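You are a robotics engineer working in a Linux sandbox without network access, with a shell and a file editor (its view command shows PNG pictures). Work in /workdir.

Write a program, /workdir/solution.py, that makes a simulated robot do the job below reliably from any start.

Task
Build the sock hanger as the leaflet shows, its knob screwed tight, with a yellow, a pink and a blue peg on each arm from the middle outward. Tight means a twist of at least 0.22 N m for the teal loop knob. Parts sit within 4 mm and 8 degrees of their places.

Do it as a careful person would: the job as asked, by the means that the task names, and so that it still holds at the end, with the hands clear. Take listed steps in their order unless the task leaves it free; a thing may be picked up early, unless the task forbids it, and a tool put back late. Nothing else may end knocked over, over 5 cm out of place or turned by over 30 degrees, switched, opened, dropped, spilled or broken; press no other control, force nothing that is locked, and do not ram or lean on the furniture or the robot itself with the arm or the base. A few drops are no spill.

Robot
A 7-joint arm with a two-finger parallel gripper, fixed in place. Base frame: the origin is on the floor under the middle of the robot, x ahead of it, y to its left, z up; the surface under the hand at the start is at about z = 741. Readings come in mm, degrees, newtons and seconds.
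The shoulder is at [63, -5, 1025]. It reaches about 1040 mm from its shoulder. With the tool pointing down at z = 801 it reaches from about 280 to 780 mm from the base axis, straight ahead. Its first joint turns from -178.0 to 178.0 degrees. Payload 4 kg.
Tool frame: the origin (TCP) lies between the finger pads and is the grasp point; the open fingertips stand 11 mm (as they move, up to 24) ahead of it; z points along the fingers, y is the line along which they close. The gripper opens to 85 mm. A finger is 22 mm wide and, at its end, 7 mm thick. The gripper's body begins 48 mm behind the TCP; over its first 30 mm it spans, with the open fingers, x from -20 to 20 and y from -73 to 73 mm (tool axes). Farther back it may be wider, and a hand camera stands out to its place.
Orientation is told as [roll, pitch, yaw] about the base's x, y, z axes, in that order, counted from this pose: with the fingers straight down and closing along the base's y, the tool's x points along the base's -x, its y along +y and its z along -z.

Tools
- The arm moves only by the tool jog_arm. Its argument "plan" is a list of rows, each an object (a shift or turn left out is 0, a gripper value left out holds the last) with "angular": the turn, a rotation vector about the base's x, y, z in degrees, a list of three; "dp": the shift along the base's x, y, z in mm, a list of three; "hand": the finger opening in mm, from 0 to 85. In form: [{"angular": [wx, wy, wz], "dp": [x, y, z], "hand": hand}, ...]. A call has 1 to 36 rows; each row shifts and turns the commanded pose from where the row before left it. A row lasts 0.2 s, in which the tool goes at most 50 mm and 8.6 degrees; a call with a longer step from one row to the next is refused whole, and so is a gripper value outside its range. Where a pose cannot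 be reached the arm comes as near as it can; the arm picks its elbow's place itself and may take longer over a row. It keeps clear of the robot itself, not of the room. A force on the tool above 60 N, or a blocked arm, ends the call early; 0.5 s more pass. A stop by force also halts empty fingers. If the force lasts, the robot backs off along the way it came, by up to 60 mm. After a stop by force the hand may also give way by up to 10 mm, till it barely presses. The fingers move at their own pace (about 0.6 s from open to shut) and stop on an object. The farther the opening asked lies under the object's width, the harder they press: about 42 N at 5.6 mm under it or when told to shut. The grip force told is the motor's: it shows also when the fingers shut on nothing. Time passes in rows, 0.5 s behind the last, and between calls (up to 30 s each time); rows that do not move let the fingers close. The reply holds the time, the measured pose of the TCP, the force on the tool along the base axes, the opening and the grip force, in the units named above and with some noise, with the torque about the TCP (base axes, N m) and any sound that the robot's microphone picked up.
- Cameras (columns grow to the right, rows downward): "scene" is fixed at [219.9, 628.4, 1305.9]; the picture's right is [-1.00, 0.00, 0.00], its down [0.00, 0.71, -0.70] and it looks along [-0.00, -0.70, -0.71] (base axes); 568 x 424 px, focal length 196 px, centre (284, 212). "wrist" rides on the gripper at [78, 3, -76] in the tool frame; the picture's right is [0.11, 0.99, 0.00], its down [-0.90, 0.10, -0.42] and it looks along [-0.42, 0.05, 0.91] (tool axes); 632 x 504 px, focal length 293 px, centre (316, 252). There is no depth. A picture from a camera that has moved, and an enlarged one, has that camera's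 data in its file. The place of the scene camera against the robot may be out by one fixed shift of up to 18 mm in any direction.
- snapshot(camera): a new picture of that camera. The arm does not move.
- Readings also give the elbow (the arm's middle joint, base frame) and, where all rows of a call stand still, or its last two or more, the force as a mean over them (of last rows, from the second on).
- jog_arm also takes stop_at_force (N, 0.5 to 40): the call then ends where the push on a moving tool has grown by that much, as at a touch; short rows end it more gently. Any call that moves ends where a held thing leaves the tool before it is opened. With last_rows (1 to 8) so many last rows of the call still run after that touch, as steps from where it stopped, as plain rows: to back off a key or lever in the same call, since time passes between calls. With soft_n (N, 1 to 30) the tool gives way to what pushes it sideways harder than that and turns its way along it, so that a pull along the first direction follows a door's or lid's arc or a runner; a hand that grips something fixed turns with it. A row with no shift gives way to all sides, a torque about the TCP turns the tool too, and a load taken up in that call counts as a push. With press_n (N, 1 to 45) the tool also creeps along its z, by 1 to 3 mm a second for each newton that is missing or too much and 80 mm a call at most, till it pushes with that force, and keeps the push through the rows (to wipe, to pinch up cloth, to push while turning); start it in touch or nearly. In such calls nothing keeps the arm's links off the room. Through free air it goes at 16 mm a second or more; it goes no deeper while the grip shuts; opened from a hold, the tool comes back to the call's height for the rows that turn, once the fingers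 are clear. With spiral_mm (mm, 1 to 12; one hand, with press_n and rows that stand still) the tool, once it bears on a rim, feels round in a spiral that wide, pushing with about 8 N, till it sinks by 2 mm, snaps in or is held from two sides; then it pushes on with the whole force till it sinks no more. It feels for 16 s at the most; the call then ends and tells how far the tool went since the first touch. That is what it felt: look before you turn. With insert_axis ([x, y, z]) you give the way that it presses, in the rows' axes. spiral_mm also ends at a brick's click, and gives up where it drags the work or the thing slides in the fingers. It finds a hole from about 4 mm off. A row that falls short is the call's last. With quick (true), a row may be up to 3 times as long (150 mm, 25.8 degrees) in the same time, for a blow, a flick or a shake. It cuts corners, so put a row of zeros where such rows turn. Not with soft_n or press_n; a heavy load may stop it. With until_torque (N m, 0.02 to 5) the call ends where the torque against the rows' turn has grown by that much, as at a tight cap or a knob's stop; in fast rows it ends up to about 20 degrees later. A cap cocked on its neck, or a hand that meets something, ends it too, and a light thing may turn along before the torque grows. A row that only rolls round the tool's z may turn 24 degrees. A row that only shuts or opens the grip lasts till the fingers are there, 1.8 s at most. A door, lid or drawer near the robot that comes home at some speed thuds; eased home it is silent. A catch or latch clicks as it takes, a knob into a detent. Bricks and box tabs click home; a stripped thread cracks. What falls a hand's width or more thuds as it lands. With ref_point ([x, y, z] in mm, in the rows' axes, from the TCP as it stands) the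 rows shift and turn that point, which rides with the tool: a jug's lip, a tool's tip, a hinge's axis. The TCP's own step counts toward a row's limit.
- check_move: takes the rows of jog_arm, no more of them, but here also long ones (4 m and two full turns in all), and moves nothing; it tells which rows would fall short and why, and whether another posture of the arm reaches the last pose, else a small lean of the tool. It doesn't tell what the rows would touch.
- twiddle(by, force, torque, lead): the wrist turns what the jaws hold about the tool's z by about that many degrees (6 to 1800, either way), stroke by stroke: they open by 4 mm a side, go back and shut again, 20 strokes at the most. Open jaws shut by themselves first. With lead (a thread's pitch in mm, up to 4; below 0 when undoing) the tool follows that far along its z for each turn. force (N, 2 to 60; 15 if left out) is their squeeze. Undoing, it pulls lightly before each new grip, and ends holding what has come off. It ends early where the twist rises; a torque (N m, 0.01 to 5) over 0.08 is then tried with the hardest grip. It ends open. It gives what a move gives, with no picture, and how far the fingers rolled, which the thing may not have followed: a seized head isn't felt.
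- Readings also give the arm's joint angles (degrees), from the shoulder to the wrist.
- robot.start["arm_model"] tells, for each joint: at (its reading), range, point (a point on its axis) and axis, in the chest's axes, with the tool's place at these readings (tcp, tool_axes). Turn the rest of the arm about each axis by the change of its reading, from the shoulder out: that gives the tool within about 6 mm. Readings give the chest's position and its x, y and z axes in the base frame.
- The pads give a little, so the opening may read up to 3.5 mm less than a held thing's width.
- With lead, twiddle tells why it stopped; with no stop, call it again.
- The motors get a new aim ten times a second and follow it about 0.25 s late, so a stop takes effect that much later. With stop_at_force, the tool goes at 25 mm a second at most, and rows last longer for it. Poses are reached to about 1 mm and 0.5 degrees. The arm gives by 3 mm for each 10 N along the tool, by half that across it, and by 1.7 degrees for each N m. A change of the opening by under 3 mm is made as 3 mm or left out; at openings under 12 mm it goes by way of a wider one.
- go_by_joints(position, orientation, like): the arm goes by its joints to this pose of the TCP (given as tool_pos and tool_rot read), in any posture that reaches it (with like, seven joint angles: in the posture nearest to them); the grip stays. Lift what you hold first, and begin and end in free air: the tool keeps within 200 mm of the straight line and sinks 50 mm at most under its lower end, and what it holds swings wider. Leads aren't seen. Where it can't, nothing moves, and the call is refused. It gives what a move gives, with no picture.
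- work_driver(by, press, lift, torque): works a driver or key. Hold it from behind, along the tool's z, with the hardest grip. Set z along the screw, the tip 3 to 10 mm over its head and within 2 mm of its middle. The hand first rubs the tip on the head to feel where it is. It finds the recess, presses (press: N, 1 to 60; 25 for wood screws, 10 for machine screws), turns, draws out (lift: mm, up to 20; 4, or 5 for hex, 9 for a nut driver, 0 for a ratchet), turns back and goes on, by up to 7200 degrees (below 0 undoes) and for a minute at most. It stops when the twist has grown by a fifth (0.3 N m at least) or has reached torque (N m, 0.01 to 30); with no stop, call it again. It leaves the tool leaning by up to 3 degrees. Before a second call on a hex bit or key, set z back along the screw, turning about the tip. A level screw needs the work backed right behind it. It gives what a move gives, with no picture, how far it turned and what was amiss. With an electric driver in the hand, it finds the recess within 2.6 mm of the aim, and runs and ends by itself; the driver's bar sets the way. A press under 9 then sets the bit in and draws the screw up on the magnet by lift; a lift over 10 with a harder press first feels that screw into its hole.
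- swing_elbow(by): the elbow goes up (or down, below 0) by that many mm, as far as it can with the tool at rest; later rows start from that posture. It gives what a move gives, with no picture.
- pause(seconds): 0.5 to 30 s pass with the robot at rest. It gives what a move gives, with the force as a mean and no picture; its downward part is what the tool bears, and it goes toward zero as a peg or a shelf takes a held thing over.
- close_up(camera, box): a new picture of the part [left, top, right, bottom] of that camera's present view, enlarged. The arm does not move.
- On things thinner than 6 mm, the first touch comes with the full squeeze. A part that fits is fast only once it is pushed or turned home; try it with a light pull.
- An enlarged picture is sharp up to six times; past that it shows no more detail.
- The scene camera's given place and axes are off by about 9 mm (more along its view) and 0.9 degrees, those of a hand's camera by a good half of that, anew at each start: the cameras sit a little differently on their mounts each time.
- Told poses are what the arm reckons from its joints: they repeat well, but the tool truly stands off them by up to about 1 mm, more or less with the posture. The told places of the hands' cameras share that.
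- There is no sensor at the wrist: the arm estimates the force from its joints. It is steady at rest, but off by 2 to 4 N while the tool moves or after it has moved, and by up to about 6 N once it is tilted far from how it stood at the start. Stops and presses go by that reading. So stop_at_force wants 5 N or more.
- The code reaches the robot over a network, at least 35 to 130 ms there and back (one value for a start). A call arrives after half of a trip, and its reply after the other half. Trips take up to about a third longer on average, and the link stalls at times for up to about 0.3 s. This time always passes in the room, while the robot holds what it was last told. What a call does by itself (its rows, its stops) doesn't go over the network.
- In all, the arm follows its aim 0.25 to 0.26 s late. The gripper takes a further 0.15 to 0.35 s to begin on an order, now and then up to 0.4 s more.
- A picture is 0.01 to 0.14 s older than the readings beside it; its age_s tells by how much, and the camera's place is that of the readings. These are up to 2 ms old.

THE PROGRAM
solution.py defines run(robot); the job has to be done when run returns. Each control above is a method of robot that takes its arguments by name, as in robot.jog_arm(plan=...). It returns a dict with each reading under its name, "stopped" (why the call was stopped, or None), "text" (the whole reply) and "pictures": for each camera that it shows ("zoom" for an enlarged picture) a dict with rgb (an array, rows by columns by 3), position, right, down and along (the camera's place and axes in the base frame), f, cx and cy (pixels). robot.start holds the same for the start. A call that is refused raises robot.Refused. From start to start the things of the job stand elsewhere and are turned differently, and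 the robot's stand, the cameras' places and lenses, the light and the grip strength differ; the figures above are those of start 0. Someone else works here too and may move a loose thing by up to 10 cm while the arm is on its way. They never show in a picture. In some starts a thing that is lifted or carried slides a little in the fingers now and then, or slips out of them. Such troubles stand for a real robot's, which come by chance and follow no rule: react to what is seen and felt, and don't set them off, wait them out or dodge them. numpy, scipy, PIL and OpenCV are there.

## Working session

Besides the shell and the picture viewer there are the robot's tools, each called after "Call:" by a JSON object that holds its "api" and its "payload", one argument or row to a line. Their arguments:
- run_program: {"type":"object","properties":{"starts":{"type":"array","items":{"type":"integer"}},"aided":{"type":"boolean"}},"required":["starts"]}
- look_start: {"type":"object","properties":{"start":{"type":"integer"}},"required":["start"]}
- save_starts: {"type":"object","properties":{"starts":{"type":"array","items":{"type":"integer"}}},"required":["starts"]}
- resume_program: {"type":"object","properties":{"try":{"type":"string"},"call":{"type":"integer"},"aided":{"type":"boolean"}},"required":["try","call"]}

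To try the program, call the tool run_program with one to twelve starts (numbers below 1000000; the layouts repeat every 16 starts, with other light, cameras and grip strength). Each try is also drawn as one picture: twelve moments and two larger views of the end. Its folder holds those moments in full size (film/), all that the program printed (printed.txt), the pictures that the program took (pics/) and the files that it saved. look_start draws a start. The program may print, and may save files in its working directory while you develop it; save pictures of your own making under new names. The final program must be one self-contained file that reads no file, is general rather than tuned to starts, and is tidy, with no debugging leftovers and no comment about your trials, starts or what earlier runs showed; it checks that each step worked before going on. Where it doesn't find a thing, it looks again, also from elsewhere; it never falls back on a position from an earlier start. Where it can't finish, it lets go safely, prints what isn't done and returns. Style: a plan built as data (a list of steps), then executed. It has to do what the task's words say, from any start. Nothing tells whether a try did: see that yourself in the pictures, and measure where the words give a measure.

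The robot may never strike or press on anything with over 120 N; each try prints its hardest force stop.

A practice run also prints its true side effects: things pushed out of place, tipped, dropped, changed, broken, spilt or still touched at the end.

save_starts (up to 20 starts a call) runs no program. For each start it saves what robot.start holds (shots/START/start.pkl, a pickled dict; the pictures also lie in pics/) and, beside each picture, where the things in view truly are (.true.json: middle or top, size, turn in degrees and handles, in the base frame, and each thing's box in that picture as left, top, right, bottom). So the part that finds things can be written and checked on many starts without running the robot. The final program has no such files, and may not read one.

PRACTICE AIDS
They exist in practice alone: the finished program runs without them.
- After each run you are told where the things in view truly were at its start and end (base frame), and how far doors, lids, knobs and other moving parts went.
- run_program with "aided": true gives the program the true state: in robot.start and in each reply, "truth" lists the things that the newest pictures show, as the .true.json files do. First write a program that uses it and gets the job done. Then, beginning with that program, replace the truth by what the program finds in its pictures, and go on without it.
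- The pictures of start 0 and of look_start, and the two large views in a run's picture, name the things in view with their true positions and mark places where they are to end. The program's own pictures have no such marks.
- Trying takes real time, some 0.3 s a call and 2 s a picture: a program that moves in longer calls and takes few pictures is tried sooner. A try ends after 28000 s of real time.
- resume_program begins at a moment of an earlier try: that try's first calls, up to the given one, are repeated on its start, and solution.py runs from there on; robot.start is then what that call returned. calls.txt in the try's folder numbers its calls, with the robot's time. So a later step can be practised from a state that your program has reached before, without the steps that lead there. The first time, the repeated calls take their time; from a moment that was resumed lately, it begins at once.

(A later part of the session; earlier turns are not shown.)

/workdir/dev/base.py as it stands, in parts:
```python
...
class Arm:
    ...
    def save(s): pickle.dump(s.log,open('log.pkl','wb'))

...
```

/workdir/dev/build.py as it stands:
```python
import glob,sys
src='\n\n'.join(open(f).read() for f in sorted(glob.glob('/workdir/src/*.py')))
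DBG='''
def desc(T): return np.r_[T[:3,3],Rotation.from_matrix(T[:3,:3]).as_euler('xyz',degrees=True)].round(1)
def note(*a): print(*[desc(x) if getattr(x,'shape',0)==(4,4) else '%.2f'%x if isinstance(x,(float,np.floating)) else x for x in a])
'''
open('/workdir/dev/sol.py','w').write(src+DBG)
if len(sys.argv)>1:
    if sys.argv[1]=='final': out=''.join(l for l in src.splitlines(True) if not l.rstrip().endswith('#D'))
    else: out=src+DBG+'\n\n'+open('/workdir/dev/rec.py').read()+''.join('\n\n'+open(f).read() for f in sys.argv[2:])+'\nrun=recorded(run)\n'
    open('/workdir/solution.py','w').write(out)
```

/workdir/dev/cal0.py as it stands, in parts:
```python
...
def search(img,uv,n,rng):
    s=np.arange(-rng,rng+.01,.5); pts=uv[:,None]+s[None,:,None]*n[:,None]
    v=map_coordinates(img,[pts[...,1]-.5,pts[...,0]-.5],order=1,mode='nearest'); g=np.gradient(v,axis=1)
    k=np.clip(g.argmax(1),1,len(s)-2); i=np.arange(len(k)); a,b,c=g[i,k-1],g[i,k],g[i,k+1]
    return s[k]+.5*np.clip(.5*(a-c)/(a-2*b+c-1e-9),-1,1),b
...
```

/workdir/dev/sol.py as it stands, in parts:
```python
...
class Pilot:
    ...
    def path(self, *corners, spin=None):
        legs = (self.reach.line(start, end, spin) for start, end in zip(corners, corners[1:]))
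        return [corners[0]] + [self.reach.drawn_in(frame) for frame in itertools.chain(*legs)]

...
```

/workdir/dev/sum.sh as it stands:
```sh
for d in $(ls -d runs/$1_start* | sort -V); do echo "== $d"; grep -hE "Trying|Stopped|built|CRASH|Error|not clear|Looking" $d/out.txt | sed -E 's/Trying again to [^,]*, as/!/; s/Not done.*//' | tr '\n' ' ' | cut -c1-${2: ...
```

```bash
cd /workdir && cat > dev/ends.py <<'E'
import sys,glob,os
from PIL import Image,ImageDraw
ds=sorted(glob.glob('/workdir/runs/%s_start*'%sys.argv[1]),key=lambda d:int(d.split('start')[1]))
W,H,C=470,375,4
M=Image.new('RGB',(W*C,H*((len(ds)+C-1)//C)))
for i,d in enumerate(ds):
    p=sorted(glob.glob(d+'/pics/*zoom*.png')+glob.glob(d+'/pics/*zoom*.jpg'),key=lambda f:int(os.path.basename(f).split('_')[0]))[-1]
    im=Image.open(p).convert('RGB').resize((W,H),Image.LANCZOS); ImageDraw.Draw(im).text((5,5),d.split('_')[-1],fill='red')
    M.paste(im,(i%C*W,i//C*H))
M.save('/tmp/m.png')
E
python3 dev/ends.py 024; for d in runs/024_start*; do tail -19 $d/out.txt | head -18 | python3 -c "
import sys,re,numpy as np
R=[]
for l in sys.stdin:
    m=re.search(r'sighting (.*) \[(.*)\] (\S+)',l)
    if m: v=np.array(m[2].split(),float); y=0 if m[1] in('knob','cover') else abs((v[5]+90)%180-90); R.append((np.linalg.norm(v[:3]),np.hypot(*v[3:5]),y,-float(m[3])))
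print('$d',len(R),np.round(np.max(R,0),2))"; done
```

```text
runs/024_start32 16 [ 1.5   1.71  0.9  -0.59]
runs/024_start33 18 [ 1.95  2.81  0.9  -0.85]
runs/024_start34 18 [ 1.46  2.92  1.3  -0.72]
runs/024_start35 17 [ 1.51  2.71  1.1  -0.53]
runs/024_start36 17 [ 1.78  2.42  1.5  -0.63]
runs/024_start37 16 [ 1.76  1.84  1.5  -0.47]
runs/024_start38 18 [ 1.87  1.62  1.2  -0.77]
runs/024_start39 18 [ 1.19  2.12  1.8  -0.7 ]
runs/024_start40 17 [ 1.91  2.21  1.3  -0.5 ]
runs/024_start41 17 [ 1.62  1.7   1.2  -0.52]
runs/024_start42 18 [ 1.08  1.91  1.9  -0.7 ]
runs/024_start43 16 [ 1.37  1.77  0.9  -0.  ]
```

View /tmp/m.png

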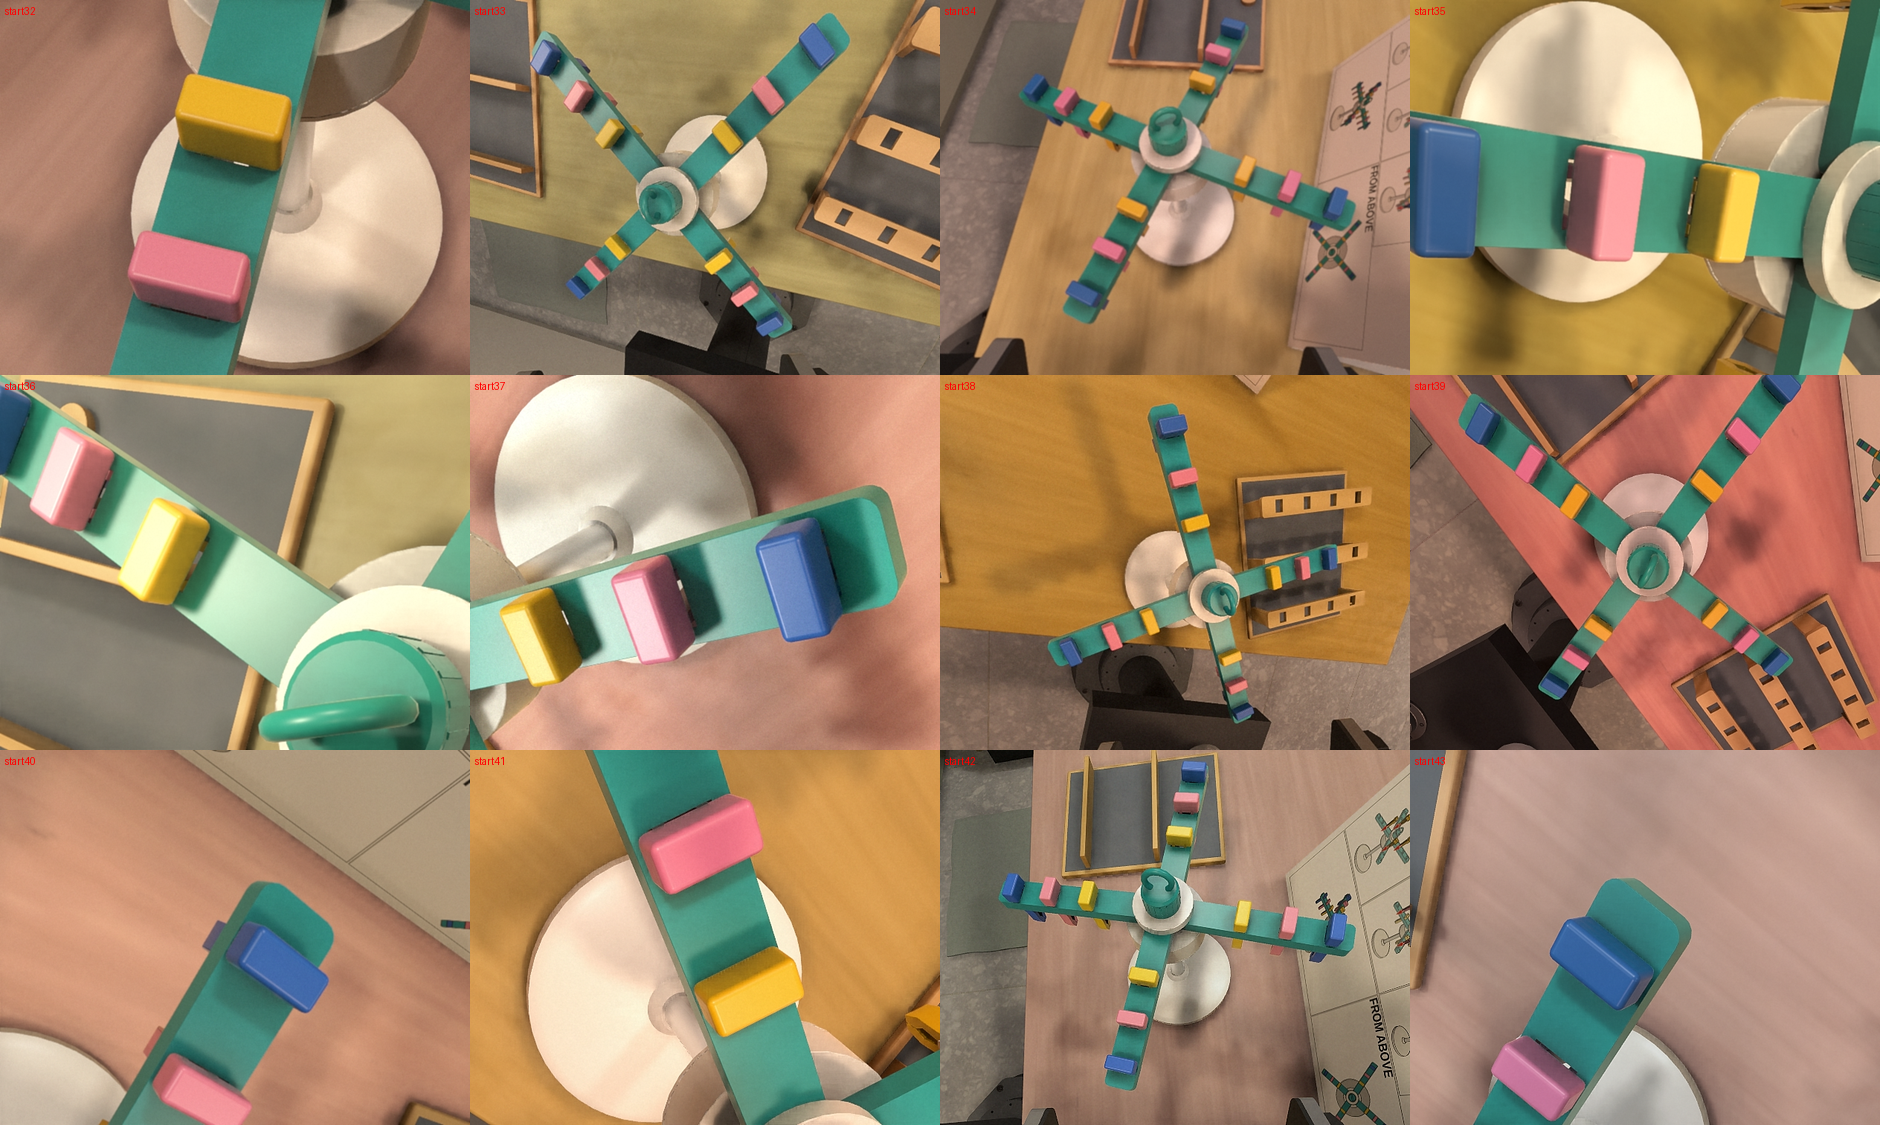

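```bash
cd /workdir && python3 dev/build.py dev && rm -rf /tmp/src_026 && cp -r src /tmp/src_026; df -h . | tail -1
```

```text
/dev/vda        252G  5.2G   77G   7% /
```

Call:
{"api": "run_program", "payload": {
  "starts": [44,45,46,47,48,49,50,51,52,53,54,55]
}}

```text
start 44: the program ran to its end; ended at 1385 s after 721 calls; force stops 0; side effects: none; picture: runs/026_start44/film.png
truly, at the start (base frame, mm): sock hanger stand middle [699.0, 152.0, 841.0], turned -106.0 degrees; teal hanger arm middle [567.0, 481.0, 773.0], turned 26.0 degrees; teal hanger arm middle [623.0, 435.0, 775.0], turned 3.0 degrees; teal hanger arm middle [627.0, 382.0, 775.0], turned 3.0 degrees; teal hanger arm middle [630.0, 329.0, 775.0], turned 3.0 degrees; white hub cover middle [765.0, 464.0, 766.0], turned -56.0 degrees; teal loop knob middle [673.0, 259.0, 761.0], turned 46.0 degrees; yellow hanging peg middle [681.0, -173.0, 793.0], turned -105.0 degrees; yellow hanging peg middle [515.0, -201.0, 793.0], turned 83.0 degrees; yellow hanging peg middle [606.0, -117.0, 793.0], turned 83.0 degrees; yellow hanging peg middle [692.0, -79.0, 793.0], turned 83.0 degrees; pink hanging peg middle [527.0, -107.0, 793.0], turned 85.0 degrees; pink hanging peg middle [675.0, -220.0, 793.0], turned 83.0 degrees; pink hanging peg middle [521.0, -154.0, 793.0], turned 83.0 degrees; pink hanging peg middle [612.0, -70.0, 793.0], turned -96.0 degrees; blue hanging peg middle [595.0, -211.0, 793.0], turned 83.0 degrees
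truly, at the end (base frame, mm): sock hanger stand middle [700.0, 151.0, 841.0], turned -108.0 degrees; teal hanger arm middle [660.0, 231.0, 896.0], turned 117.0 degrees; teal hanger arm middle [780.0, 191.0, 896.0], turned 27.0 degrees; teal hanger arm middle [620.0, 111.0, 896.0], turned -154.0 degrees; teal hanger arm middle [740.0, 71.0, 896.0], turned -63.0 degrees; white hub cover middle [700.0, 150.0, 918.0], turned -164.0 degrees; teal loop knob middle [700.0, 151.0, 944.0], turned -20.0 degrees; yellow hanging peg middle [731.0, 87.0, 895.0], turned -64.0 degrees; yellow hanging peg middle [636.0, 119.0, 896.0], turned -153.0 degrees; yellow hanging peg middle [668.0, 214.0, 895.0], turned 117.0 degrees; yellow hanging peg middle [763.0, 183.0, 895.0], turned -153.0 degrees; pink hanging peg middle [650.0, 249.0, 895.0], turned 117.0 degrees; pink hanging peg middle [798.0, 199.0, 895.0], turned -153.0 degrees; pink hanging peg middle [602.0, 102.0, 895.0], turned -153.0 degrees; pink hanging peg middle [749.0, 53.0, 895.0], turned -64.0 degrees; blue hanging peg middle [633.0, 282.0, 895.0], turned 117.0 degrees
solution.py:1867: UserWarning: Gimbal lock detected. Setting third angle to zero since it is not possible to uniquely determine all angles.
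  note("take", part.kind, part.frame, "grip", grip.frame, grip.width, grip.cost, self.planner.play(part, grip))  #D

start 45: the program ran to its end; ended at 1849 s after 1002 calls; force stops 0; side effects: none; picture: runs/026_start45/film.png
truly, at the start (base frame, mm): sock hanger stand middle [618.0, 322.0, 844.0], turned -145.0 degrees; teal hanger arm middle [500.0, 687.0, 779.0], turned 7.0 degrees; teal hanger arm middle [512.0, 647.0, 779.0], turned 9.0 degrees; teal hanger arm middle [512.0, 583.0, 779.0], turned 7.0 degrees; teal hanger arm middle [525.0, 525.0, 779.0], turned 20.0 degrees; white hub cover middle [645.0, 673.0, 770.0], turned 26.0 degrees; teal loop knob middle [668.0, 579.0, 780.0], turned 6.0 degrees; yellow hanging peg middle [731.0, 56.0, 797.0], turned 99.0 degrees; yellow hanging peg middle [580.0, -16.0, 797.0], turned 99.0 degrees; yellow hanging peg middle [644.0, 90.0, 797.0], turned 99.0 degrees; yellow hanging peg middle [715.0, 149.0, 797.0], turned -74.0 degrees; pink hanging peg middle [565.0, 77.0, 797.0], turned 108.0 degrees; pink hanging peg middle [738.0, 10.0, 797.0], turned 95.0 degrees; pink hanging peg middle [573.0, 30.0, 797.0], turned 99.0 degrees; pink hanging peg middle [636.0, 136.0, 797.0], turned -73.0 degrees; blue hanging peg middle [659.0, -3.0, 797.0], turned -77.0 degrees
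truly, at the end (base frame, mm): sock hanger stand middle [618.0, 323.0, 844.0], turned -147.0 degrees; teal hanger arm middle [532.0, 344.0, 900.0], turned 165.0 degrees; teal hanger arm middle [705.0, 306.0, 899.0], turned -10.0 degrees; teal hanger arm middle [639.0, 409.0, 899.0], turned 76.0 degrees; teal hanger arm middle [599.0, 236.0, 900.0], turned -102.0 degrees; white hub cover middle [618.0, 322.0, 921.0], turned -87.0 degrees; teal loop knob middle [618.0, 323.0, 947.0], turned 145.0 degrees; yellow hanging peg middle [602.0, 254.0, 899.0], turned 77.0 degrees; yellow hanging peg middle [688.0, 310.0, 899.0], turned -11.0 degrees; yellow hanging peg middle [635.0, 392.0, 899.0], turned -103.0 degrees; yellow hanging peg middle [550.0, 340.0, 899.0], turned 166.0 degrees; pink hanging peg middle [594.0, 217.0, 899.0], turned 78.0 degrees; pink hanging peg middle [725.0, 303.0, 898.0], turned 168.0 degrees; pink hanging peg middle [644.0, 427.0, 899.0], turned -103.0 degrees; pink hanging peg middle [513.0, 349.0, 899.0], turned 167.0 degrees; blue hanging peg middle [653.0, 465.0, 899.0], turned -104.0 degrees

start 46: the program ran to its end; ended at 1311 s after 613 calls; force stops 0; side effects: none; picture: runs/026_start46/film.png
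truly, at the start (base frame, mm): sock hanger stand middle [489.0, 359.0, 835.0], turned 83.0 degrees; teal hanger arm middle [459.0, 733.0, 751.0], turned 160.0 degrees; teal hanger arm middle [474.0, 652.0, 770.0], turned -6.0 degrees; teal hanger arm middle [456.0, 603.0, 770.0], turned -4.0 degrees; teal hanger arm middle [465.0, 548.0, 770.0], turned -18.0 degrees; white hub cover middle [610.0, 663.0, 761.0], turned 39.0 degrees; teal loop knob middle [591.0, 574.0, 771.0], turned -115.0 degrees; yellow hanging peg middle [613.0, -11.0, 788.0], turned 98.0 degrees; yellow hanging peg middle [461.0, -79.0, 788.0], turned -77.0 degrees; yellow hanging peg middle [528.0, 25.0, 788.0], turned 98.0 degrees; yellow hanging peg middle [601.0, 82.0, 788.0], turned 98.0 degrees; pink hanging peg middle [448.0, 14.0, 788.0], turned 98.0 degrees; pink hanging peg middle [620.0, -58.0, 788.0], turned 98.0 degrees; pink hanging peg middle [454.0, -33.0, 788.0], turned 106.0 degrees; pink hanging peg middle [521.0, 72.0, 788.0], turned 107.0 degrees; blue hanging peg middle [540.0, -69.0, 788.0], turned -91.0 degrees
truly, at the end (base frame, mm): sock hanger stand middle [486.0, 355.0, 835.0], turned 76.0 degrees; teal hanger arm middle [564.0, 397.0, 890.0], turned 28.0 degrees; teal hanger arm middle [532.0, 278.0, 890.0], turned -58.0 degrees; teal hanger arm middle [410.0, 307.0, 890.0], turned -147.0 degrees; teal hanger arm middle [438.0, 430.0, 890.0], turned 123.0 degrees; white hub cover middle [485.0, 355.0, 912.0], turned -96.0 degrees; teal loop knob middle [486.0, 355.0, 938.0], turned 52.0 degrees; yellow hanging peg middle [613.0, -11.0, 788.0], turned 98.0 degrees; yellow hanging peg middle [461.0, -79.0, 788.0], turned -77.0 degrees; yellow hanging peg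 middle [528.0, 25.0, 788.0], turned 98.0 degrees; yellow hanging peg middle [601.0, 82.0, 788.0], turned 98.0 degrees; pink hanging peg middle [448.0, 14.0, 788.0], turned 98.0 degrees; pink hanging peg middle [620.0, -58.0, 788.0], turned 98.0 degrees; pink hanging peg middle [454.0, -33.0, 788.0], turned 106.0 degrees; pink hanging peg middle [521.0, 72.0, 788.0], turned 107.0 degrees; blue hanging peg middle [540.0, -69.0, 788.0], turned -91.0 degrees

start 47: the program ran to its end; ended at 1312 s after 755 calls; force stops 0; side effects: none; picture: runs/026_start47/film.png
truly, at the start (base frame, mm): sock hanger stand middle [637.0, 309.0, 838.0], turned 83.0 degrees; teal hanger arm middle [558.0, 668.0, 770.0], turned -21.0 degrees; teal hanger arm middle [540.0, 618.0, 770.0], turned -12.0 degrees; teal hanger arm middle [549.0, 557.0, 770.0], turned -11.0 degrees; teal hanger arm middle [532.0, 512.0, 770.0], turned -4.0 degrees; white hub cover middle [694.0, 627.0, 761.0], turned -167.0 degrees; teal loop knob middle [680.0, 517.0, 771.0], turned 83.0 degrees; yellow hanging peg middle [719.0, -63.0, 789.0], turned 80.0 degrees; yellow hanging peg middle [546.0, -83.0, 789.0], turned 80.0 degrees; yellow hanging peg middle [645.0, 0.0, 789.0], turned -109.0 degrees; yellow hanging peg middle [736.0, 34.0, 789.0], turned 80.0 degrees; pink hanging peg middle [563.0, 14.0, 789.0], turned 80.0 degrees; pink hanging peg middle [711.0, -111.0, 789.0], turned 75.0 degrees; pink hanging peg middle [555.0, -35.0, 789.0], turned 80.0 degrees; pink hanging peg middle [654.0, 48.0, 789.0], turned -104.0 degrees; blue hanging peg middle [629.0, -97.0, 789.0], turned -109.0 degrees
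truly, at the end (base frame, mm): sock hanger stand middle [637.0, 309.0, 838.0], turned 83.0 degrees; teal hanger arm middle [563.0, 254.0, 896.0], turned -144.0 degrees; teal hanger arm middle [580.0, 381.0, 896.0], turned 128.0 degrees; teal hanger arm middle [694.0, 236.0, 896.0], turned -52.0 degrees; teal hanger arm middle [709.0, 368.0, 896.0], turned 40.0 degrees; white hub cover middle [638.0, 309.0, 918.0], turned -125.0 degrees; teal loop knob middle [637.0, 309.0, 945.0], turned -118.0 degrees; yellow hanging peg middle [577.0, 265.0, 895.0], turned 36.0 degrees; yellow hanging peg middle [695.0, 356.0, 895.0], turned 40.0 degrees; yellow hanging peg middle [592.0, 366.0, 895.0], turned -52.0 degrees; yellow hanging peg middle [683.0, 250.0, 895.0], turned 128.0 degrees; pink hanging peg middle [707.0, 219.0, 895.0], turned 128.0 degrees; pink hanging peg middle [546.0, 242.0, 895.0], turned 36.0 degrees; pink hanging peg middle [724.0, 380.0, 895.0], turned 40.0 degrees; pink hanging peg middle [568.0, 397.0, 895.0], turned -52.0 degrees; blue hanging peg middle [544.0, 428.0, 895.0], turned -52.0 degrees

start 48: the program ran to its end; ended at 1229 s after 687 calls; force stops 0; side effects: none; picture: runs/026_start48/film.png
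truly, at the start (base frame, mm): sock hanger stand middle [478.0, 186.0, 838.0], turned -121.0 degrees; teal hanger arm middle [537.0, 578.0, 772.0], turned 1.0 degrees; teal hanger arm middle [517.0, 518.0, 772.0], turned -13.0 degrees; teal hanger arm middle [515.0, 463.0, 772.0], turned 0.0 degrees; teal hanger arm middle [493.0, 413.0, 772.0], turned -13.0 degrees; white hub cover middle [664.0, 506.0, 763.0], turned 47.0 degrees; teal loop knob middle [636.0, 412.0, 773.0], turned 55.0 degrees; yellow hanging peg middle [563.0, -141.0, 790.0], turned 71.0 degrees; yellow hanging peg middle [392.0, -139.0, 790.0], turned -116.0 degrees; yellow hanging peg middle [499.0, -71.0, 790.0], turned 73.0 degrees; yellow hanging peg middle [591.0, -49.0, 790.0], turned 73.0 degrees; pink hanging peg middle [420.0, -47.0, 790.0], turned -102.0 degrees; pink hanging peg middle [549.0, -187.0, 790.0], turned 73.0 degrees; pink hanging peg middle [406.0, -93.0, 790.0], turned 66.0 degrees; pink hanging peg middle [513.0, -25.0, 790.0], turned 73.0 degrees; blue hanging peg middle [471.0, -163.0, 790.0], turned 74.0 degrees
truly, at the end (base frame, mm): sock hanger stand middle [478.0, 186.0, 838.0], turned -123.0 degrees; teal hanger arm middle [460.0, 275.0, 895.0], turned 102.0 degrees; teal hanger arm middle [389.0, 167.0, 895.0], turned -168.0 degrees; teal hanger arm middle [495.0, 97.0, 895.0], turned -80.0 degrees; teal hanger arm middle [567.0, 204.0, 895.0], turned 11.0 degrees; white hub cover middle [478.0, 185.0, 917.0], turned -122.0 degrees; teal loop knob middle [478.0, 186.0, 943.0], turned -110.0 degrees; yellow hanging peg middle [463.0, 257.0, 894.0], turned 101.0 degrees; yellow hanging peg middle [491.0, 115.0, 894.0], turned -80.0 degrees; yellow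 hanging peg middle [550.0, 201.0, 894.0], turned 12.0 degrees; yellow hanging peg middle [408.0, 171.0, 894.0], turned -168.0 degrees; pink hanging peg middle [455.0, 295.0, 894.0], turned -79.0 degrees; pink hanging peg middle [586.0, 208.0, 894.0], turned 11.0 degrees; pink hanging peg middle [370.0, 162.0, 894.0], turned -168.0 degrees; pink hanging peg middle [498.0, 77.0, 894.0], turned 99.0 degrees; blue hanging peg middle [447.0, 332.0, 894.0], turned 101.0 degrees

start 49: the program ran to its end; ended at 1454 s after 783 calls; force stops 0; side effects: none; picture: runs/026_start49/film.png
truly, at the start (base frame, mm): sock hanger stand middle [524.0, 89.0, 847.0], turned 6.0 degrees; teal hanger arm middle [533.0, 582.0, 778.0], turned -14.0 degrees; teal hanger arm middle [524.0, 522.0, 778.0], turned 2.0 degrees; teal hanger arm middle [526.0, 458.0, 778.0], turned -3.0 degrees; teal hanger arm middle [515.0, 407.0, 776.0], turned -5.0 degrees; white hub cover middle [681.0, 526.0, 769.0], turned 37.0 degrees; teal loop knob middle [647.0, 432.0, 773.0], turned 109.0 degrees; yellow hanging peg middle [662.0, -212.0, 797.0], turned 79.0 degrees; yellow hanging peg middle [486.0, -228.0, 797.0], turned 79.0 degrees; yellow hanging peg middle [589.0, -147.0, 797.0], turned -93.0 degrees; yellow hanging peg middle [682.0, -115.0, 797.0], turned 79.0 degrees; pink hanging peg middle [506.0, -130.0, 797.0], turned 79.0 degrees; pink hanging peg middle [653.0, -261.0, 797.0], turned 79.0 degrees; pink hanging peg middle [496.0, -179.0, 797.0], turned 79.0 degrees; pink hanging peg middle [599.0, -98.0, 797.0], turned -99.0 degrees; blue hanging peg middle [569.0, -245.0, 797.0], turned 79.0 degrees
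truly, at the end (base frame, mm): sock hanger stand middle [523.0, 88.0, 847.0], turned 1.0 degrees; teal hanger arm middle [588.0, 155.0, 906.0], turned 45.0 degrees; teal hanger arm middle [455.0, 153.0, 906.0], turned 136.0 degrees; teal hanger arm middle [592.0, 24.0, 906.0], turned -42.0 degrees; teal hanger arm middle [458.0, 20.0, 906.0], turned -133.0 degrees; white hub cover middle [523.0, 87.0, 928.0], turned 78.0 degrees; teal loop knob middle [523.0, 88.0, 956.0], turned -171.0 degrees; yellow hanging peg middle [472.0, 33.0, 905.0], turned -133.0 degrees; yellow hanging peg middle [575.0, 142.0, 905.0], turned 45.0 degrees; yellow hanging peg middle [468.0, 139.0, 905.0], turned -44.0 degrees; yellow hanging peg middle [579.0, 37.0, 905.0], turned -43.0 degrees; pink hanging peg middle [440.0, 166.0, 905.0], turned 137.0 degrees; pink hanging peg middle [608.0, 10.0, 905.0], turned -44.0 degrees; pink hanging peg middle [603.0, 170.0, 905.0], turned 45.0 degrees; pink hanging peg middle [444.0, 4.0, 905.0], turned 47.0 degrees; blue hanging peg middle [411.0, 194.0, 905.0], turned 136.0 degrees

start 50: the program ran to its end; ended at 1484 s after 794 calls; force stops 0; side effects: none; picture: runs/026_start50/film.png
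truly, at the start (base frame, mm): sock hanger stand middle [590.0, 281.0, 836.0], turned -66.0 degrees; teal hanger arm middle [556.0, 718.0, 772.0], turned -4.0 degrees; teal hanger arm middle [549.0, 660.0, 772.0], turned 7.0 degrees; teal hanger arm middle [560.0, 616.0, 772.0], turned 1.0 degrees; teal hanger arm middle [498.0, 557.0, 770.0], turned -23.0 degrees; white hub cover middle [695.0, 676.0, 763.0], turned 34.0 degrees; teal loop knob middle [701.0, 459.0, 764.0], turned -1.0 degrees; yellow hanging peg middle [601.0, -68.0, 790.0], turned 93.0 degrees; yellow hanging peg middle [445.0, -122.0, 790.0], turned 92.0 degrees; yellow hanging peg middle [520.0, -25.0, 790.0], turned -79.0 degrees; yellow hanging peg middle [597.0, 25.0, 790.0], turned 98.0 degrees; pink hanging peg middle [440.0, -29.0, 790.0], turned 93.0 degrees; pink hanging peg middle [603.0, -115.0, 790.0], turned 93.0 degrees; pink hanging peg middle [442.0, -75.0, 790.0], turned -85.0 degrees; pink hanging peg middle [517.0, 21.0, 790.0], turned 93.0 degrees; blue hanging peg middle [524.0, -119.0, 790.0], turned 95.0 degrees
truly, at the end (base frame, mm): sock hanger stand middle [591.0, 280.0, 836.0], turned -65.0 degrees; teal hanger arm middle [562.0, 197.0, 891.0], turned -109.0 degrees; teal hanger arm middle [674.0, 250.0, 892.0], turned -20.0 degrees; teal hanger arm middle [622.0, 363.0, 891.0], turned 69.0 degrees; teal hanger arm middle [508.0, 310.0, 892.0], turned 161.0 degrees; white hub cover middle [591.0, 280.0, 912.0], turned -79.0 degrees; teal loop knob middle [591.0, 280.0, 938.0], turned 21.0 degrees; yellow hanging peg middle [657.0, 256.0, 891.0], turned 160.0 degrees; yellow hanging peg middle [525.0, 303.0, 891.0], turned 160.0 degrees; yellow hanging peg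 middle [568.0, 213.0, 891.0], turned 70.0 degrees; yellow hanging peg middle [616.0, 346.0, 891.0], turned -110.0 degrees; pink hanging peg middle [557.0, 178.0, 891.0], turned -109.0 degrees; pink hanging peg middle [628.0, 382.0, 891.0], turned 69.0 degrees; pink hanging peg middle [489.0, 316.0, 891.0], turned -20.0 degrees; pink hanging peg middle [692.0, 244.0, 891.0], turned -20.0 degrees; blue hanging peg middle [544.0, 143.0, 891.0], turned 71.0 degrees

start 51: the program ran to its end; ended at 1720 s after 890 calls; force stops 0; side effects: none; picture: runs/026_start51/film.png
truly, at the start (base frame, mm): sock hanger stand middle [571.0, 194.0, 843.0], turned -110.0 degrees; teal hanger arm middle [452.0, 603.0, 777.0], turned 21.0 degrees; teal hanger arm middle [464.0, 552.0, 777.0], turned 33.0 degrees; teal hanger arm middle [488.0, 508.0, 777.0], turned 25.0 degrees; teal hanger arm middle [492.0, 456.0, 777.0], turned 15.0 degrees; white hub cover middle [597.0, 617.0, 768.0], turned -112.0 degrees; teal loop knob middle [611.0, 480.0, 772.0], turned 12.0 degrees; yellow hanging peg middle [591.0, -106.0, 795.0], turned 69.0 degrees; yellow hanging peg middle [423.0, -117.0, 795.0], turned 78.0 degrees; yellow hanging peg middle [523.0, -42.0, 795.0], turned 78.0 degrees; yellow hanging peg middle [612.0, -13.0, 795.0], turned 78.0 degrees; pink hanging peg middle [444.0, -24.0, 795.0], turned 87.0 degrees; pink hanging peg middle [581.0, -152.0, 795.0], turned -93.0 degrees; pink hanging peg middle [433.0, -71.0, 795.0], turned -111.0 degrees; pink hanging peg middle [533.0, 5.0, 795.0], turned 78.0 degrees; blue hanging peg middle [502.0, -134.0, 795.0], turned 78.0 degrees
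truly, at the end (base frame, mm): sock hanger stand middle [616.0, 136.0, 843.0], turned -116.0 degrees; teal hanger arm middle [585.0, 221.0, 899.0], turned 111.0 degrees; teal hanger arm middle [646.0, 52.0, 899.0], turned -70.0 degrees; teal hanger arm middle [701.0, 166.0, 899.0], turned 19.0 degrees; teal hanger arm middle [531.0, 108.0, 899.0], turned -161.0 degrees; white hub cover middle [616.0, 136.0, 920.0], turned -93.0 degrees; teal loop knob middle [616.0, 136.0, 946.0], turned -78.0 degrees; yellow hanging peg middle [592.0, 203.0, 898.0], turned 109.0 degrees; yellow hanging peg middle [684.0, 161.0, 898.0], turned 19.0 degrees; yellow hanging peg middle [640.0, 70.0, 898.0], turned 109.0 degrees; yellow hanging peg middle [549.0, 113.0, 898.0], turned 17.0 degrees; pink hanging peg middle [513.0, 101.0, 898.0], turned 20.0 degrees; pink hanging peg middle [720.0, 173.0, 898.0], turned -160.0 degrees; pink hanging peg middle [653.0, 33.0, 898.0], turned -70.0 degrees; pink hanging peg middle [578.0, 239.0, 898.0], turned 110.0 degrees; blue hanging peg middle [756.0, 185.0, 898.0], turned 19.0 degrees

start 52: the program ran to its end; ended at 1761 s after 980 calls; force stops 0; side effects: none; picture: runs/026_start52/film.png
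truly, at the start (base frame, mm): sock hanger stand middle [628.0, 326.0, 848.0], turned 115.0 degrees; teal hanger arm middle [595.0, 648.0, 780.0], turned 0.0 degrees; teal hanger arm middle [588.0, 601.0, 780.0], turned -6.0 degrees; teal hanger arm middle [590.0, 539.0, 780.0], turned 0.0 degrees; teal hanger arm middle [579.0, 486.0, 780.0], turned -2.0 degrees; white hub cover middle [732.0, 597.0, 771.0], turned -101.0 degrees; teal loop knob middle [729.0, 496.0, 782.0], turned -85.0 degrees; yellow hanging peg middle [696.0, -48.0, 799.0], turned 84.0 degrees; yellow hanging peg middle [526.0, -78.0, 799.0], turned -106.0 degrees; yellow hanging peg middle [619.0, 9.0, 799.0], turned 84.0 degrees; yellow hanging peg middle [706.0, 48.0, 799.0], turned 87.0 degrees; pink hanging peg middle [536.0, 19.0, 799.0], turned 84.0 degrees; pink hanging peg middle [690.0, -97.0, 799.0], turned 84.0 degrees; pink hanging peg middle [531.0, -30.0, 799.0], turned 84.0 degrees; pink hanging peg middle [624.0, 58.0, 799.0], turned -105.0 degrees; blue hanging peg middle [608.0, -87.0, 799.0], turned -99.0 degrees
truly, at the end (base frame, mm): sock hanger stand middle [627.0, 324.0, 848.0], turned 111.0 degrees; teal hanger arm middle [589.0, 241.0, 905.0], turned -115.0 degrees; teal hanger arm middle [710.0, 284.0, 905.0], turned -26.0 degrees; teal hanger arm middle [666.0, 407.0, 905.0], turned 64.0 degrees; teal hanger arm middle [543.0, 362.0, 905.0], turned 156.0 degrees; white hub cover middle [626.0, 324.0, 927.0], turned 165.0 degrees; teal loop knob middle [627.0, 324.0, 954.0], turned 78.0 degrees; yellow hanging peg middle [596.0, 258.0, 904.0], turned 65.0 degrees; yellow hanging peg middle [659.0, 390.0, 904.0], turned 65.0 degrees; yellow hanging peg middle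 [694.0, 293.0, 904.0], turned -26.0 degrees; yellow hanging peg middle [561.0, 354.0, 905.0], turned 156.0 degrees; pink hanging peg middle [529.0, -30.0, 799.0], turned 83.0 degrees; pink hanging peg middle [524.0, 370.0, 904.0], turned 157.0 degrees; pink hanging peg middle [728.0, 276.0, 904.0], turned -27.0 degrees; pink hanging peg middle [581.0, 222.0, 904.0], turned -115.0 degrees; blue hanging peg middle [607.0, -88.0, 799.0], turned -100.0 degrees

start 53: the program ran to its end; ended at 1396 s after 779 calls; force stops 0; side effects: none; picture: runs/026_start53/film.png
truly, at the start (base frame, mm): sock hanger stand middle [584.0, 210.0, 845.0], turned 109.0 degrees; teal hanger arm middle [508.0, 648.0, 761.0], turned 105.0 degrees; teal hanger arm middle [523.0, 540.0, 780.0], turned -18.0 degrees; teal hanger arm middle [523.0, 485.0, 780.0], turned -6.0 degrees; teal hanger arm middle [488.0, 396.0, 761.0], turned -149.0 degrees; white hub cover middle [675.0, 543.0, 770.0], turned -77.0 degrees; teal loop knob middle [652.0, 435.0, 775.0], turned -126.0 degrees; yellow hanging peg middle [673.0, -145.0, 798.0], turned 85.0 degrees; yellow hanging peg middle [506.0, -177.0, 798.0], turned 92.0 degrees; yellow hanging peg middle [596.0, -90.0, 798.0], turned 75.0 degrees; yellow hanging peg middle [682.0, -50.0, 798.0], turned -86.0 degrees; pink hanging peg middle [515.0, -82.0, 798.0], turned -97.0 degrees; pink hanging peg middle [668.0, -192.0, 798.0], turned 78.0 degrees; pink hanging peg middle [511.0, -130.0, 798.0], turned 75.0 degrees; pink hanging peg middle [601.0, -42.0, 798.0], turned 89.0 degrees; blue hanging peg middle [587.0, -185.0, 798.0], turned 79.0 degrees
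truly, at the end (base frame, mm): sock hanger stand middle [585.0, 210.0, 845.0], turned 108.0 degrees; teal hanger arm middle [626.0, 290.0, 902.0], turned 62.0 degrees; teal hanger arm middle [666.0, 172.0, 902.0], turned -24.0 degrees; teal hanger arm middle [505.0, 251.0, 902.0], turned 153.0 degrees; teal hanger arm middle [544.0, 130.0, 902.0], turned -117.0 degrees; white hub cover middle [585.0, 211.0, 923.0], turned -24.0 degrees; teal loop knob middle [585.0, 210.0, 950.0], turned -55.0 degrees; yellow hanging peg middle [521.0, 242.0, 901.0], turned 153.0 degrees; yellow hanging peg middle [650.0, 179.0, 901.0], turned 156.0 degrees; yellow hanging peg middle [552.0, 147.0, 901.0], turned 63.0 degrees; yellow hanging peg middle [618.0, 274.0, 901.0], turned 62.0 degrees; pink hanging peg middle [684.0, 164.0, 901.0], turned -24.0 degrees; pink hanging peg middle [487.0, 261.0, 901.0], turned 154.0 degrees; pink hanging peg middle [636.0, 308.0, 901.0], turned -118.0 degrees; pink hanging peg middle [535.0, 113.0, 901.0], turned 62.0 degrees; blue hanging peg middle [720.0, 149.0, 901.0], turned -25.0 degrees
solution.py:2010: UserWarning: Gimbal lock detected. Setting third angle to zero since it is not possible to uniquely determine all angles.
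  note("set down", move.goal.frame)  #D

start 54: the program ran to its end; ended at 1605 s after 871 calls; force stops 0; side effects: none; picture: runs/026_start54/film.png
truly, at the start (base frame, mm): sock hanger stand middle [379.0, 140.0, 826.0], turned 168.0 degrees; teal hanger arm middle [350.0, 606.0, 761.0], turned 28.0 degrees; teal hanger arm middle [362.0, 540.0, 761.0], turned 4.0 degrees; teal hanger arm middle [479.0, 523.0, 759.0], turned -156.0 degrees; teal hanger arm middle [373.0, 409.0, 751.0], turned -24.0 degrees; white hub cover middle [490.0, 604.0, 752.0], turned -2.0 degrees; teal loop knob middle [501.0, 465.0, 756.0], turned -77.0 degrees; yellow hanging peg middle [561.0, -50.0, 779.0], turned 115.0 degrees; yellow hanging peg middle [434.0, -161.0, 779.0], turned 115.0 degrees; yellow hanging peg middle [468.0, -41.0, 779.0], turned 115.0 degrees; yellow hanging peg middle [521.0, 36.0, 779.0], turned 115.0 degrees; pink hanging peg middle [394.0, -75.0, 779.0], turned 115.0 degrees; pink hanging peg middle [581.0, -93.0, 779.0], turned 115.0 degrees; pink hanging peg middle [414.0, -118.0, 779.0], turned 115.0 degrees; pink hanging peg middle [448.0, 2.0, 779.0], turned -65.0 degrees; blue hanging peg middle [508.0, -127.0, 779.0], turned 110.0 degrees
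truly, at the end (base frame, mm): sock hanger stand middle [378.0, 140.0, 826.0], turned 166.0 degrees; teal hanger arm middle [456.0, 185.0, 882.0], turned 30.0 degrees; teal hanger arm middle [426.0, 64.0, 882.0], turned -58.0 degrees; teal hanger arm middle [334.0, 218.0, 882.0], turned 119.0 degrees; teal hanger arm middle [301.0, 94.0, 882.0], turned -149.0 degrees; white hub cover middle [378.0, 139.0, 904.0], turned -155.0 degrees; teal loop knob middle [378.0, 140.0, 930.0], turned -134.0 degrees; yellow hanging peg middle [417.0, 79.0, 881.0], turned 123.0 degrees; yellow hanging peg middle [343.0, 202.0, 881.0], turned 119.0 degrees; yellow hanging peg middle [316.0, 104.0, 882.0], turned -149.0 degrees; yellow hanging peg middle [440.0, 176.0, 882.0], turned 29.0 degrees; pink hanging peg middle [284.0, 85.0, 882.0], turned 31.0 degrees; pink hanging peg middle [324.0, 236.0, 881.0], turned 120.0 degrees; pink hanging peg middle [437.0, 48.0, 881.0], turned 122.0 degrees; pink hanging peg middle [473.0, 196.0, 881.0], turned -149.0 degrees; blue hanging peg middle [306.0, 269.0, 881.0], turned 119.0 degrees

start 55: the program ran to its end; ended at 1245 s after 712 calls; force stops 0; side effects: none; picture: runs/026_start55/film.png
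truly, at the start (base frame, mm): sock hanger stand middle [439.0, 232.0, 836.0], turned 162.0 degrees; teal hanger arm middle [399.0, 541.0, 769.0], turned 8.0 degrees; teal hanger arm middle [406.0, 488.0, 769.0], turned 8.0 degrees; teal hanger arm middle [408.0, 435.0, 769.0], turned 1.0 degrees; teal hanger arm middle [416.0, 387.0, 769.0], turned 4.0 degrees; white hub cover middle [548.0, 528.0, 760.0], turned -85.0 degrees; teal loop knob middle [573.0, 390.0, 765.0], turned -83.0 degrees; yellow hanging peg middle [592.0, -75.0, 787.0], turned 97.0 degrees; yellow hanging peg middle [505.0, -38.0, 787.0], turned 97.0 degrees; yellow hanging peg middle [580.0, 20.0, 787.0], turned 89.0 degrees; pink hanging peg middle [424.0, -48.0, 787.0], turned 97.0 degrees; pink hanging peg middle [599.0, -123.0, 787.0], turned -84.0 degrees; pink hanging peg middle [430.0, -96.0, 787.0], turned 97.0 degrees; pink hanging peg middle [499.0, 10.0, 787.0], turned 106.0 degrees; blue hanging peg middle [518.0, -133.0, 787.0], turned 97.0 degrees; blue hanging peg middle [586.0, -27.0, 787.0], turned 89.0 degrees
truly, at the end (base frame, mm): sock hanger stand middle [439.0, 231.0, 836.0], turned 161.0 degrees; teal hanger arm middle [357.0, 193.0, 892.0], turned -155.0 degrees; teal hanger arm middle [477.0, 149.0, 892.0], turned -65.0 degrees; teal hanger arm middle [522.0, 269.0, 892.0], turned 24.0 degrees; teal hanger arm middle [401.0, 314.0, 892.0], turned 115.0 degrees; white hub cover middle [440.0, 232.0, 914.0], turned 108.0 degrees; teal loop knob middle [439.0, 231.0, 940.0], turned 36.0 degrees; yellow hanging peg middle [408.0, 297.0, 891.0], turned 115.0 degrees; yellow hanging peg middle [470.0, 166.0, 891.0], turned 115.0 degrees; yellow hanging peg middle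 [374.0, 201.0, 891.0], turned 24.0 degrees; yellow hanging peg middle [506.0, 261.0, 892.0], turned -156.0 degrees; pink hanging peg middle [339.0, 184.0, 892.0], turned 26.0 degrees; pink hanging peg middle [540.0, 276.0, 891.0], turned 24.0 degrees; pink hanging peg middle [392.0, 332.0, 892.0], turned 115.0 degrees; pink hanging peg middle [485.0, 132.0, 891.0], turned 115.0 degrees; blue hanging peg middle [305.0, 169.0, 891.0], turned 24.0 degrees
```

```bash
cd /workdir; sh dev/sum.sh 026 | cut -c1-400 | grep .; grep -H "twists" runs/026_start*/out.txt | cut -c1-200
```

```text
== runs/026_start44
[719] The hanger is built. 
== runs/026_start45
[81] ! the arm does not lie as expected. [262] ! the arm 3 is not in its place. [1000] The hanger is built. 
== runs/026_start46
[144] ! the fingers did not get the arm. [344] ! the hand has no room over the arm. [391] ! the hand has no room over the arm. [433] ! the hand has no room over the arm. [492] ! the hand has no room over the arm. [561] ! the hand has no room over the arm. [611] Stopped, as the hand has no room over the arm.  
== runs/026_start47
[753] The hanger is built. 
== runs/026_start48
[685] The hanger is built. 
== runs/026_start49
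[780] The hanger is built. 
== runs/026_start50
[151] ! the fingers did not get the arm. [792] The hanger is built. 
== runs/026_start51
[101] ! the arm slipped out of the fingers. [612] ! the pink peg does not lie as expected. [887] The hanger is built. 
== runs/026_start52
[616] ! the pink peg sits askew in the fingers. [707] ! the pink peg sits askew in the fingers. [759] ! the pink peg sits askew in the fingers. [809] ! the pink peg sits askew in the fingers. [856] ! the pink peg sits askew in the fingers. [908] ! the pink peg sits askew in the fingers. [961] Stopped, as the pink peg sits askew in the fingers.  
== runs/026_start53
[776] The hanger is built. 
== runs/026_start54
[168] ! the arm does not lie as expected. [868] The hanger is built. 
== runs/026_start55
[710] The hanger is built. 
runs/026_start44/out.txt:[286] twists [0.1  0.46 0.36] 44.90
runs/026_start45/out.txt:[537] twists [0.02 0.2  0.1  0.13 0.16 0.18 0.2  0.18 0.2  0.22 0.2  0.19] 21.40
runs/026_start45/out.txt:[558] twists by loop [0.43 0.39] 20.50
runs/026_start46/out.txt:[327] twists [0.33 0.1  0.42 0.49] 30.80
runs/026_start46/out.txt:[377] twists [0.54 0.55] 31.00
runs/026_start46/out.txt:[419] twists [0.44 0.38] 31.30
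runs/026_start46/out.txt:[478] twists [0.37 0.47] 30.90
runs/026_start46/out.txt:[547] twists [0.35 0.32 0.28 0.55] 30.70
runs/026_start46/out.txt:[597] twists [0.48 0.48] 30.80
runs/026_start47/out.txt:[318] twists [0.22 0.31 0.35 0.42] 30.40
runs/026_start48/out.txt:[253] twists [0.19 0.31 0.53] 45.20
runs/026_start49/out.txt:[289] twists [0.11 0.05 0.13 0.39 0.55] 34.50
runs/026_start50/out.txt:[346] twists [0.29 0.45] 39.90
runs/026_start51/out.txt:[399] twists [0.11 0.03 0.01 0.26 0.38 0.31 0.3 ] 20.80
runs/026_start51/out.txt:[426] twists by loop [0.49 0.49] 19.80
runs/026_start52/out.txt:[343] twists [0.06 0.23 0.32 0.25 0.2  0.35 0.31 0.53] 20.30
runs/026_start52/out.txt:[367] twists by loop [0.51 0.59] 18.50
runs/026_start53/out.txt:[292] twists [0.22 0.42 0.49] 22.10
runs/026_start53/out.txt:[317] twists by loop [0.4  0.38] 21.60
runs/026_start54/out.txt:[426] twists [0.15 0.15 0.16 0.07 0.05 0.15 0.15 0.1  0.2  0.19 0.16 0.1 ] 23.30
runs/026_start54/out.txt:[450] twists by loop [0.46 0.41] 22.50
runs/026_start55/out.txt:[269] twists [0.18 0.45 0.45] 21.00
runs/026_start55/out.txt:[291] twists by loop [0.42 0.47] 20.30
```

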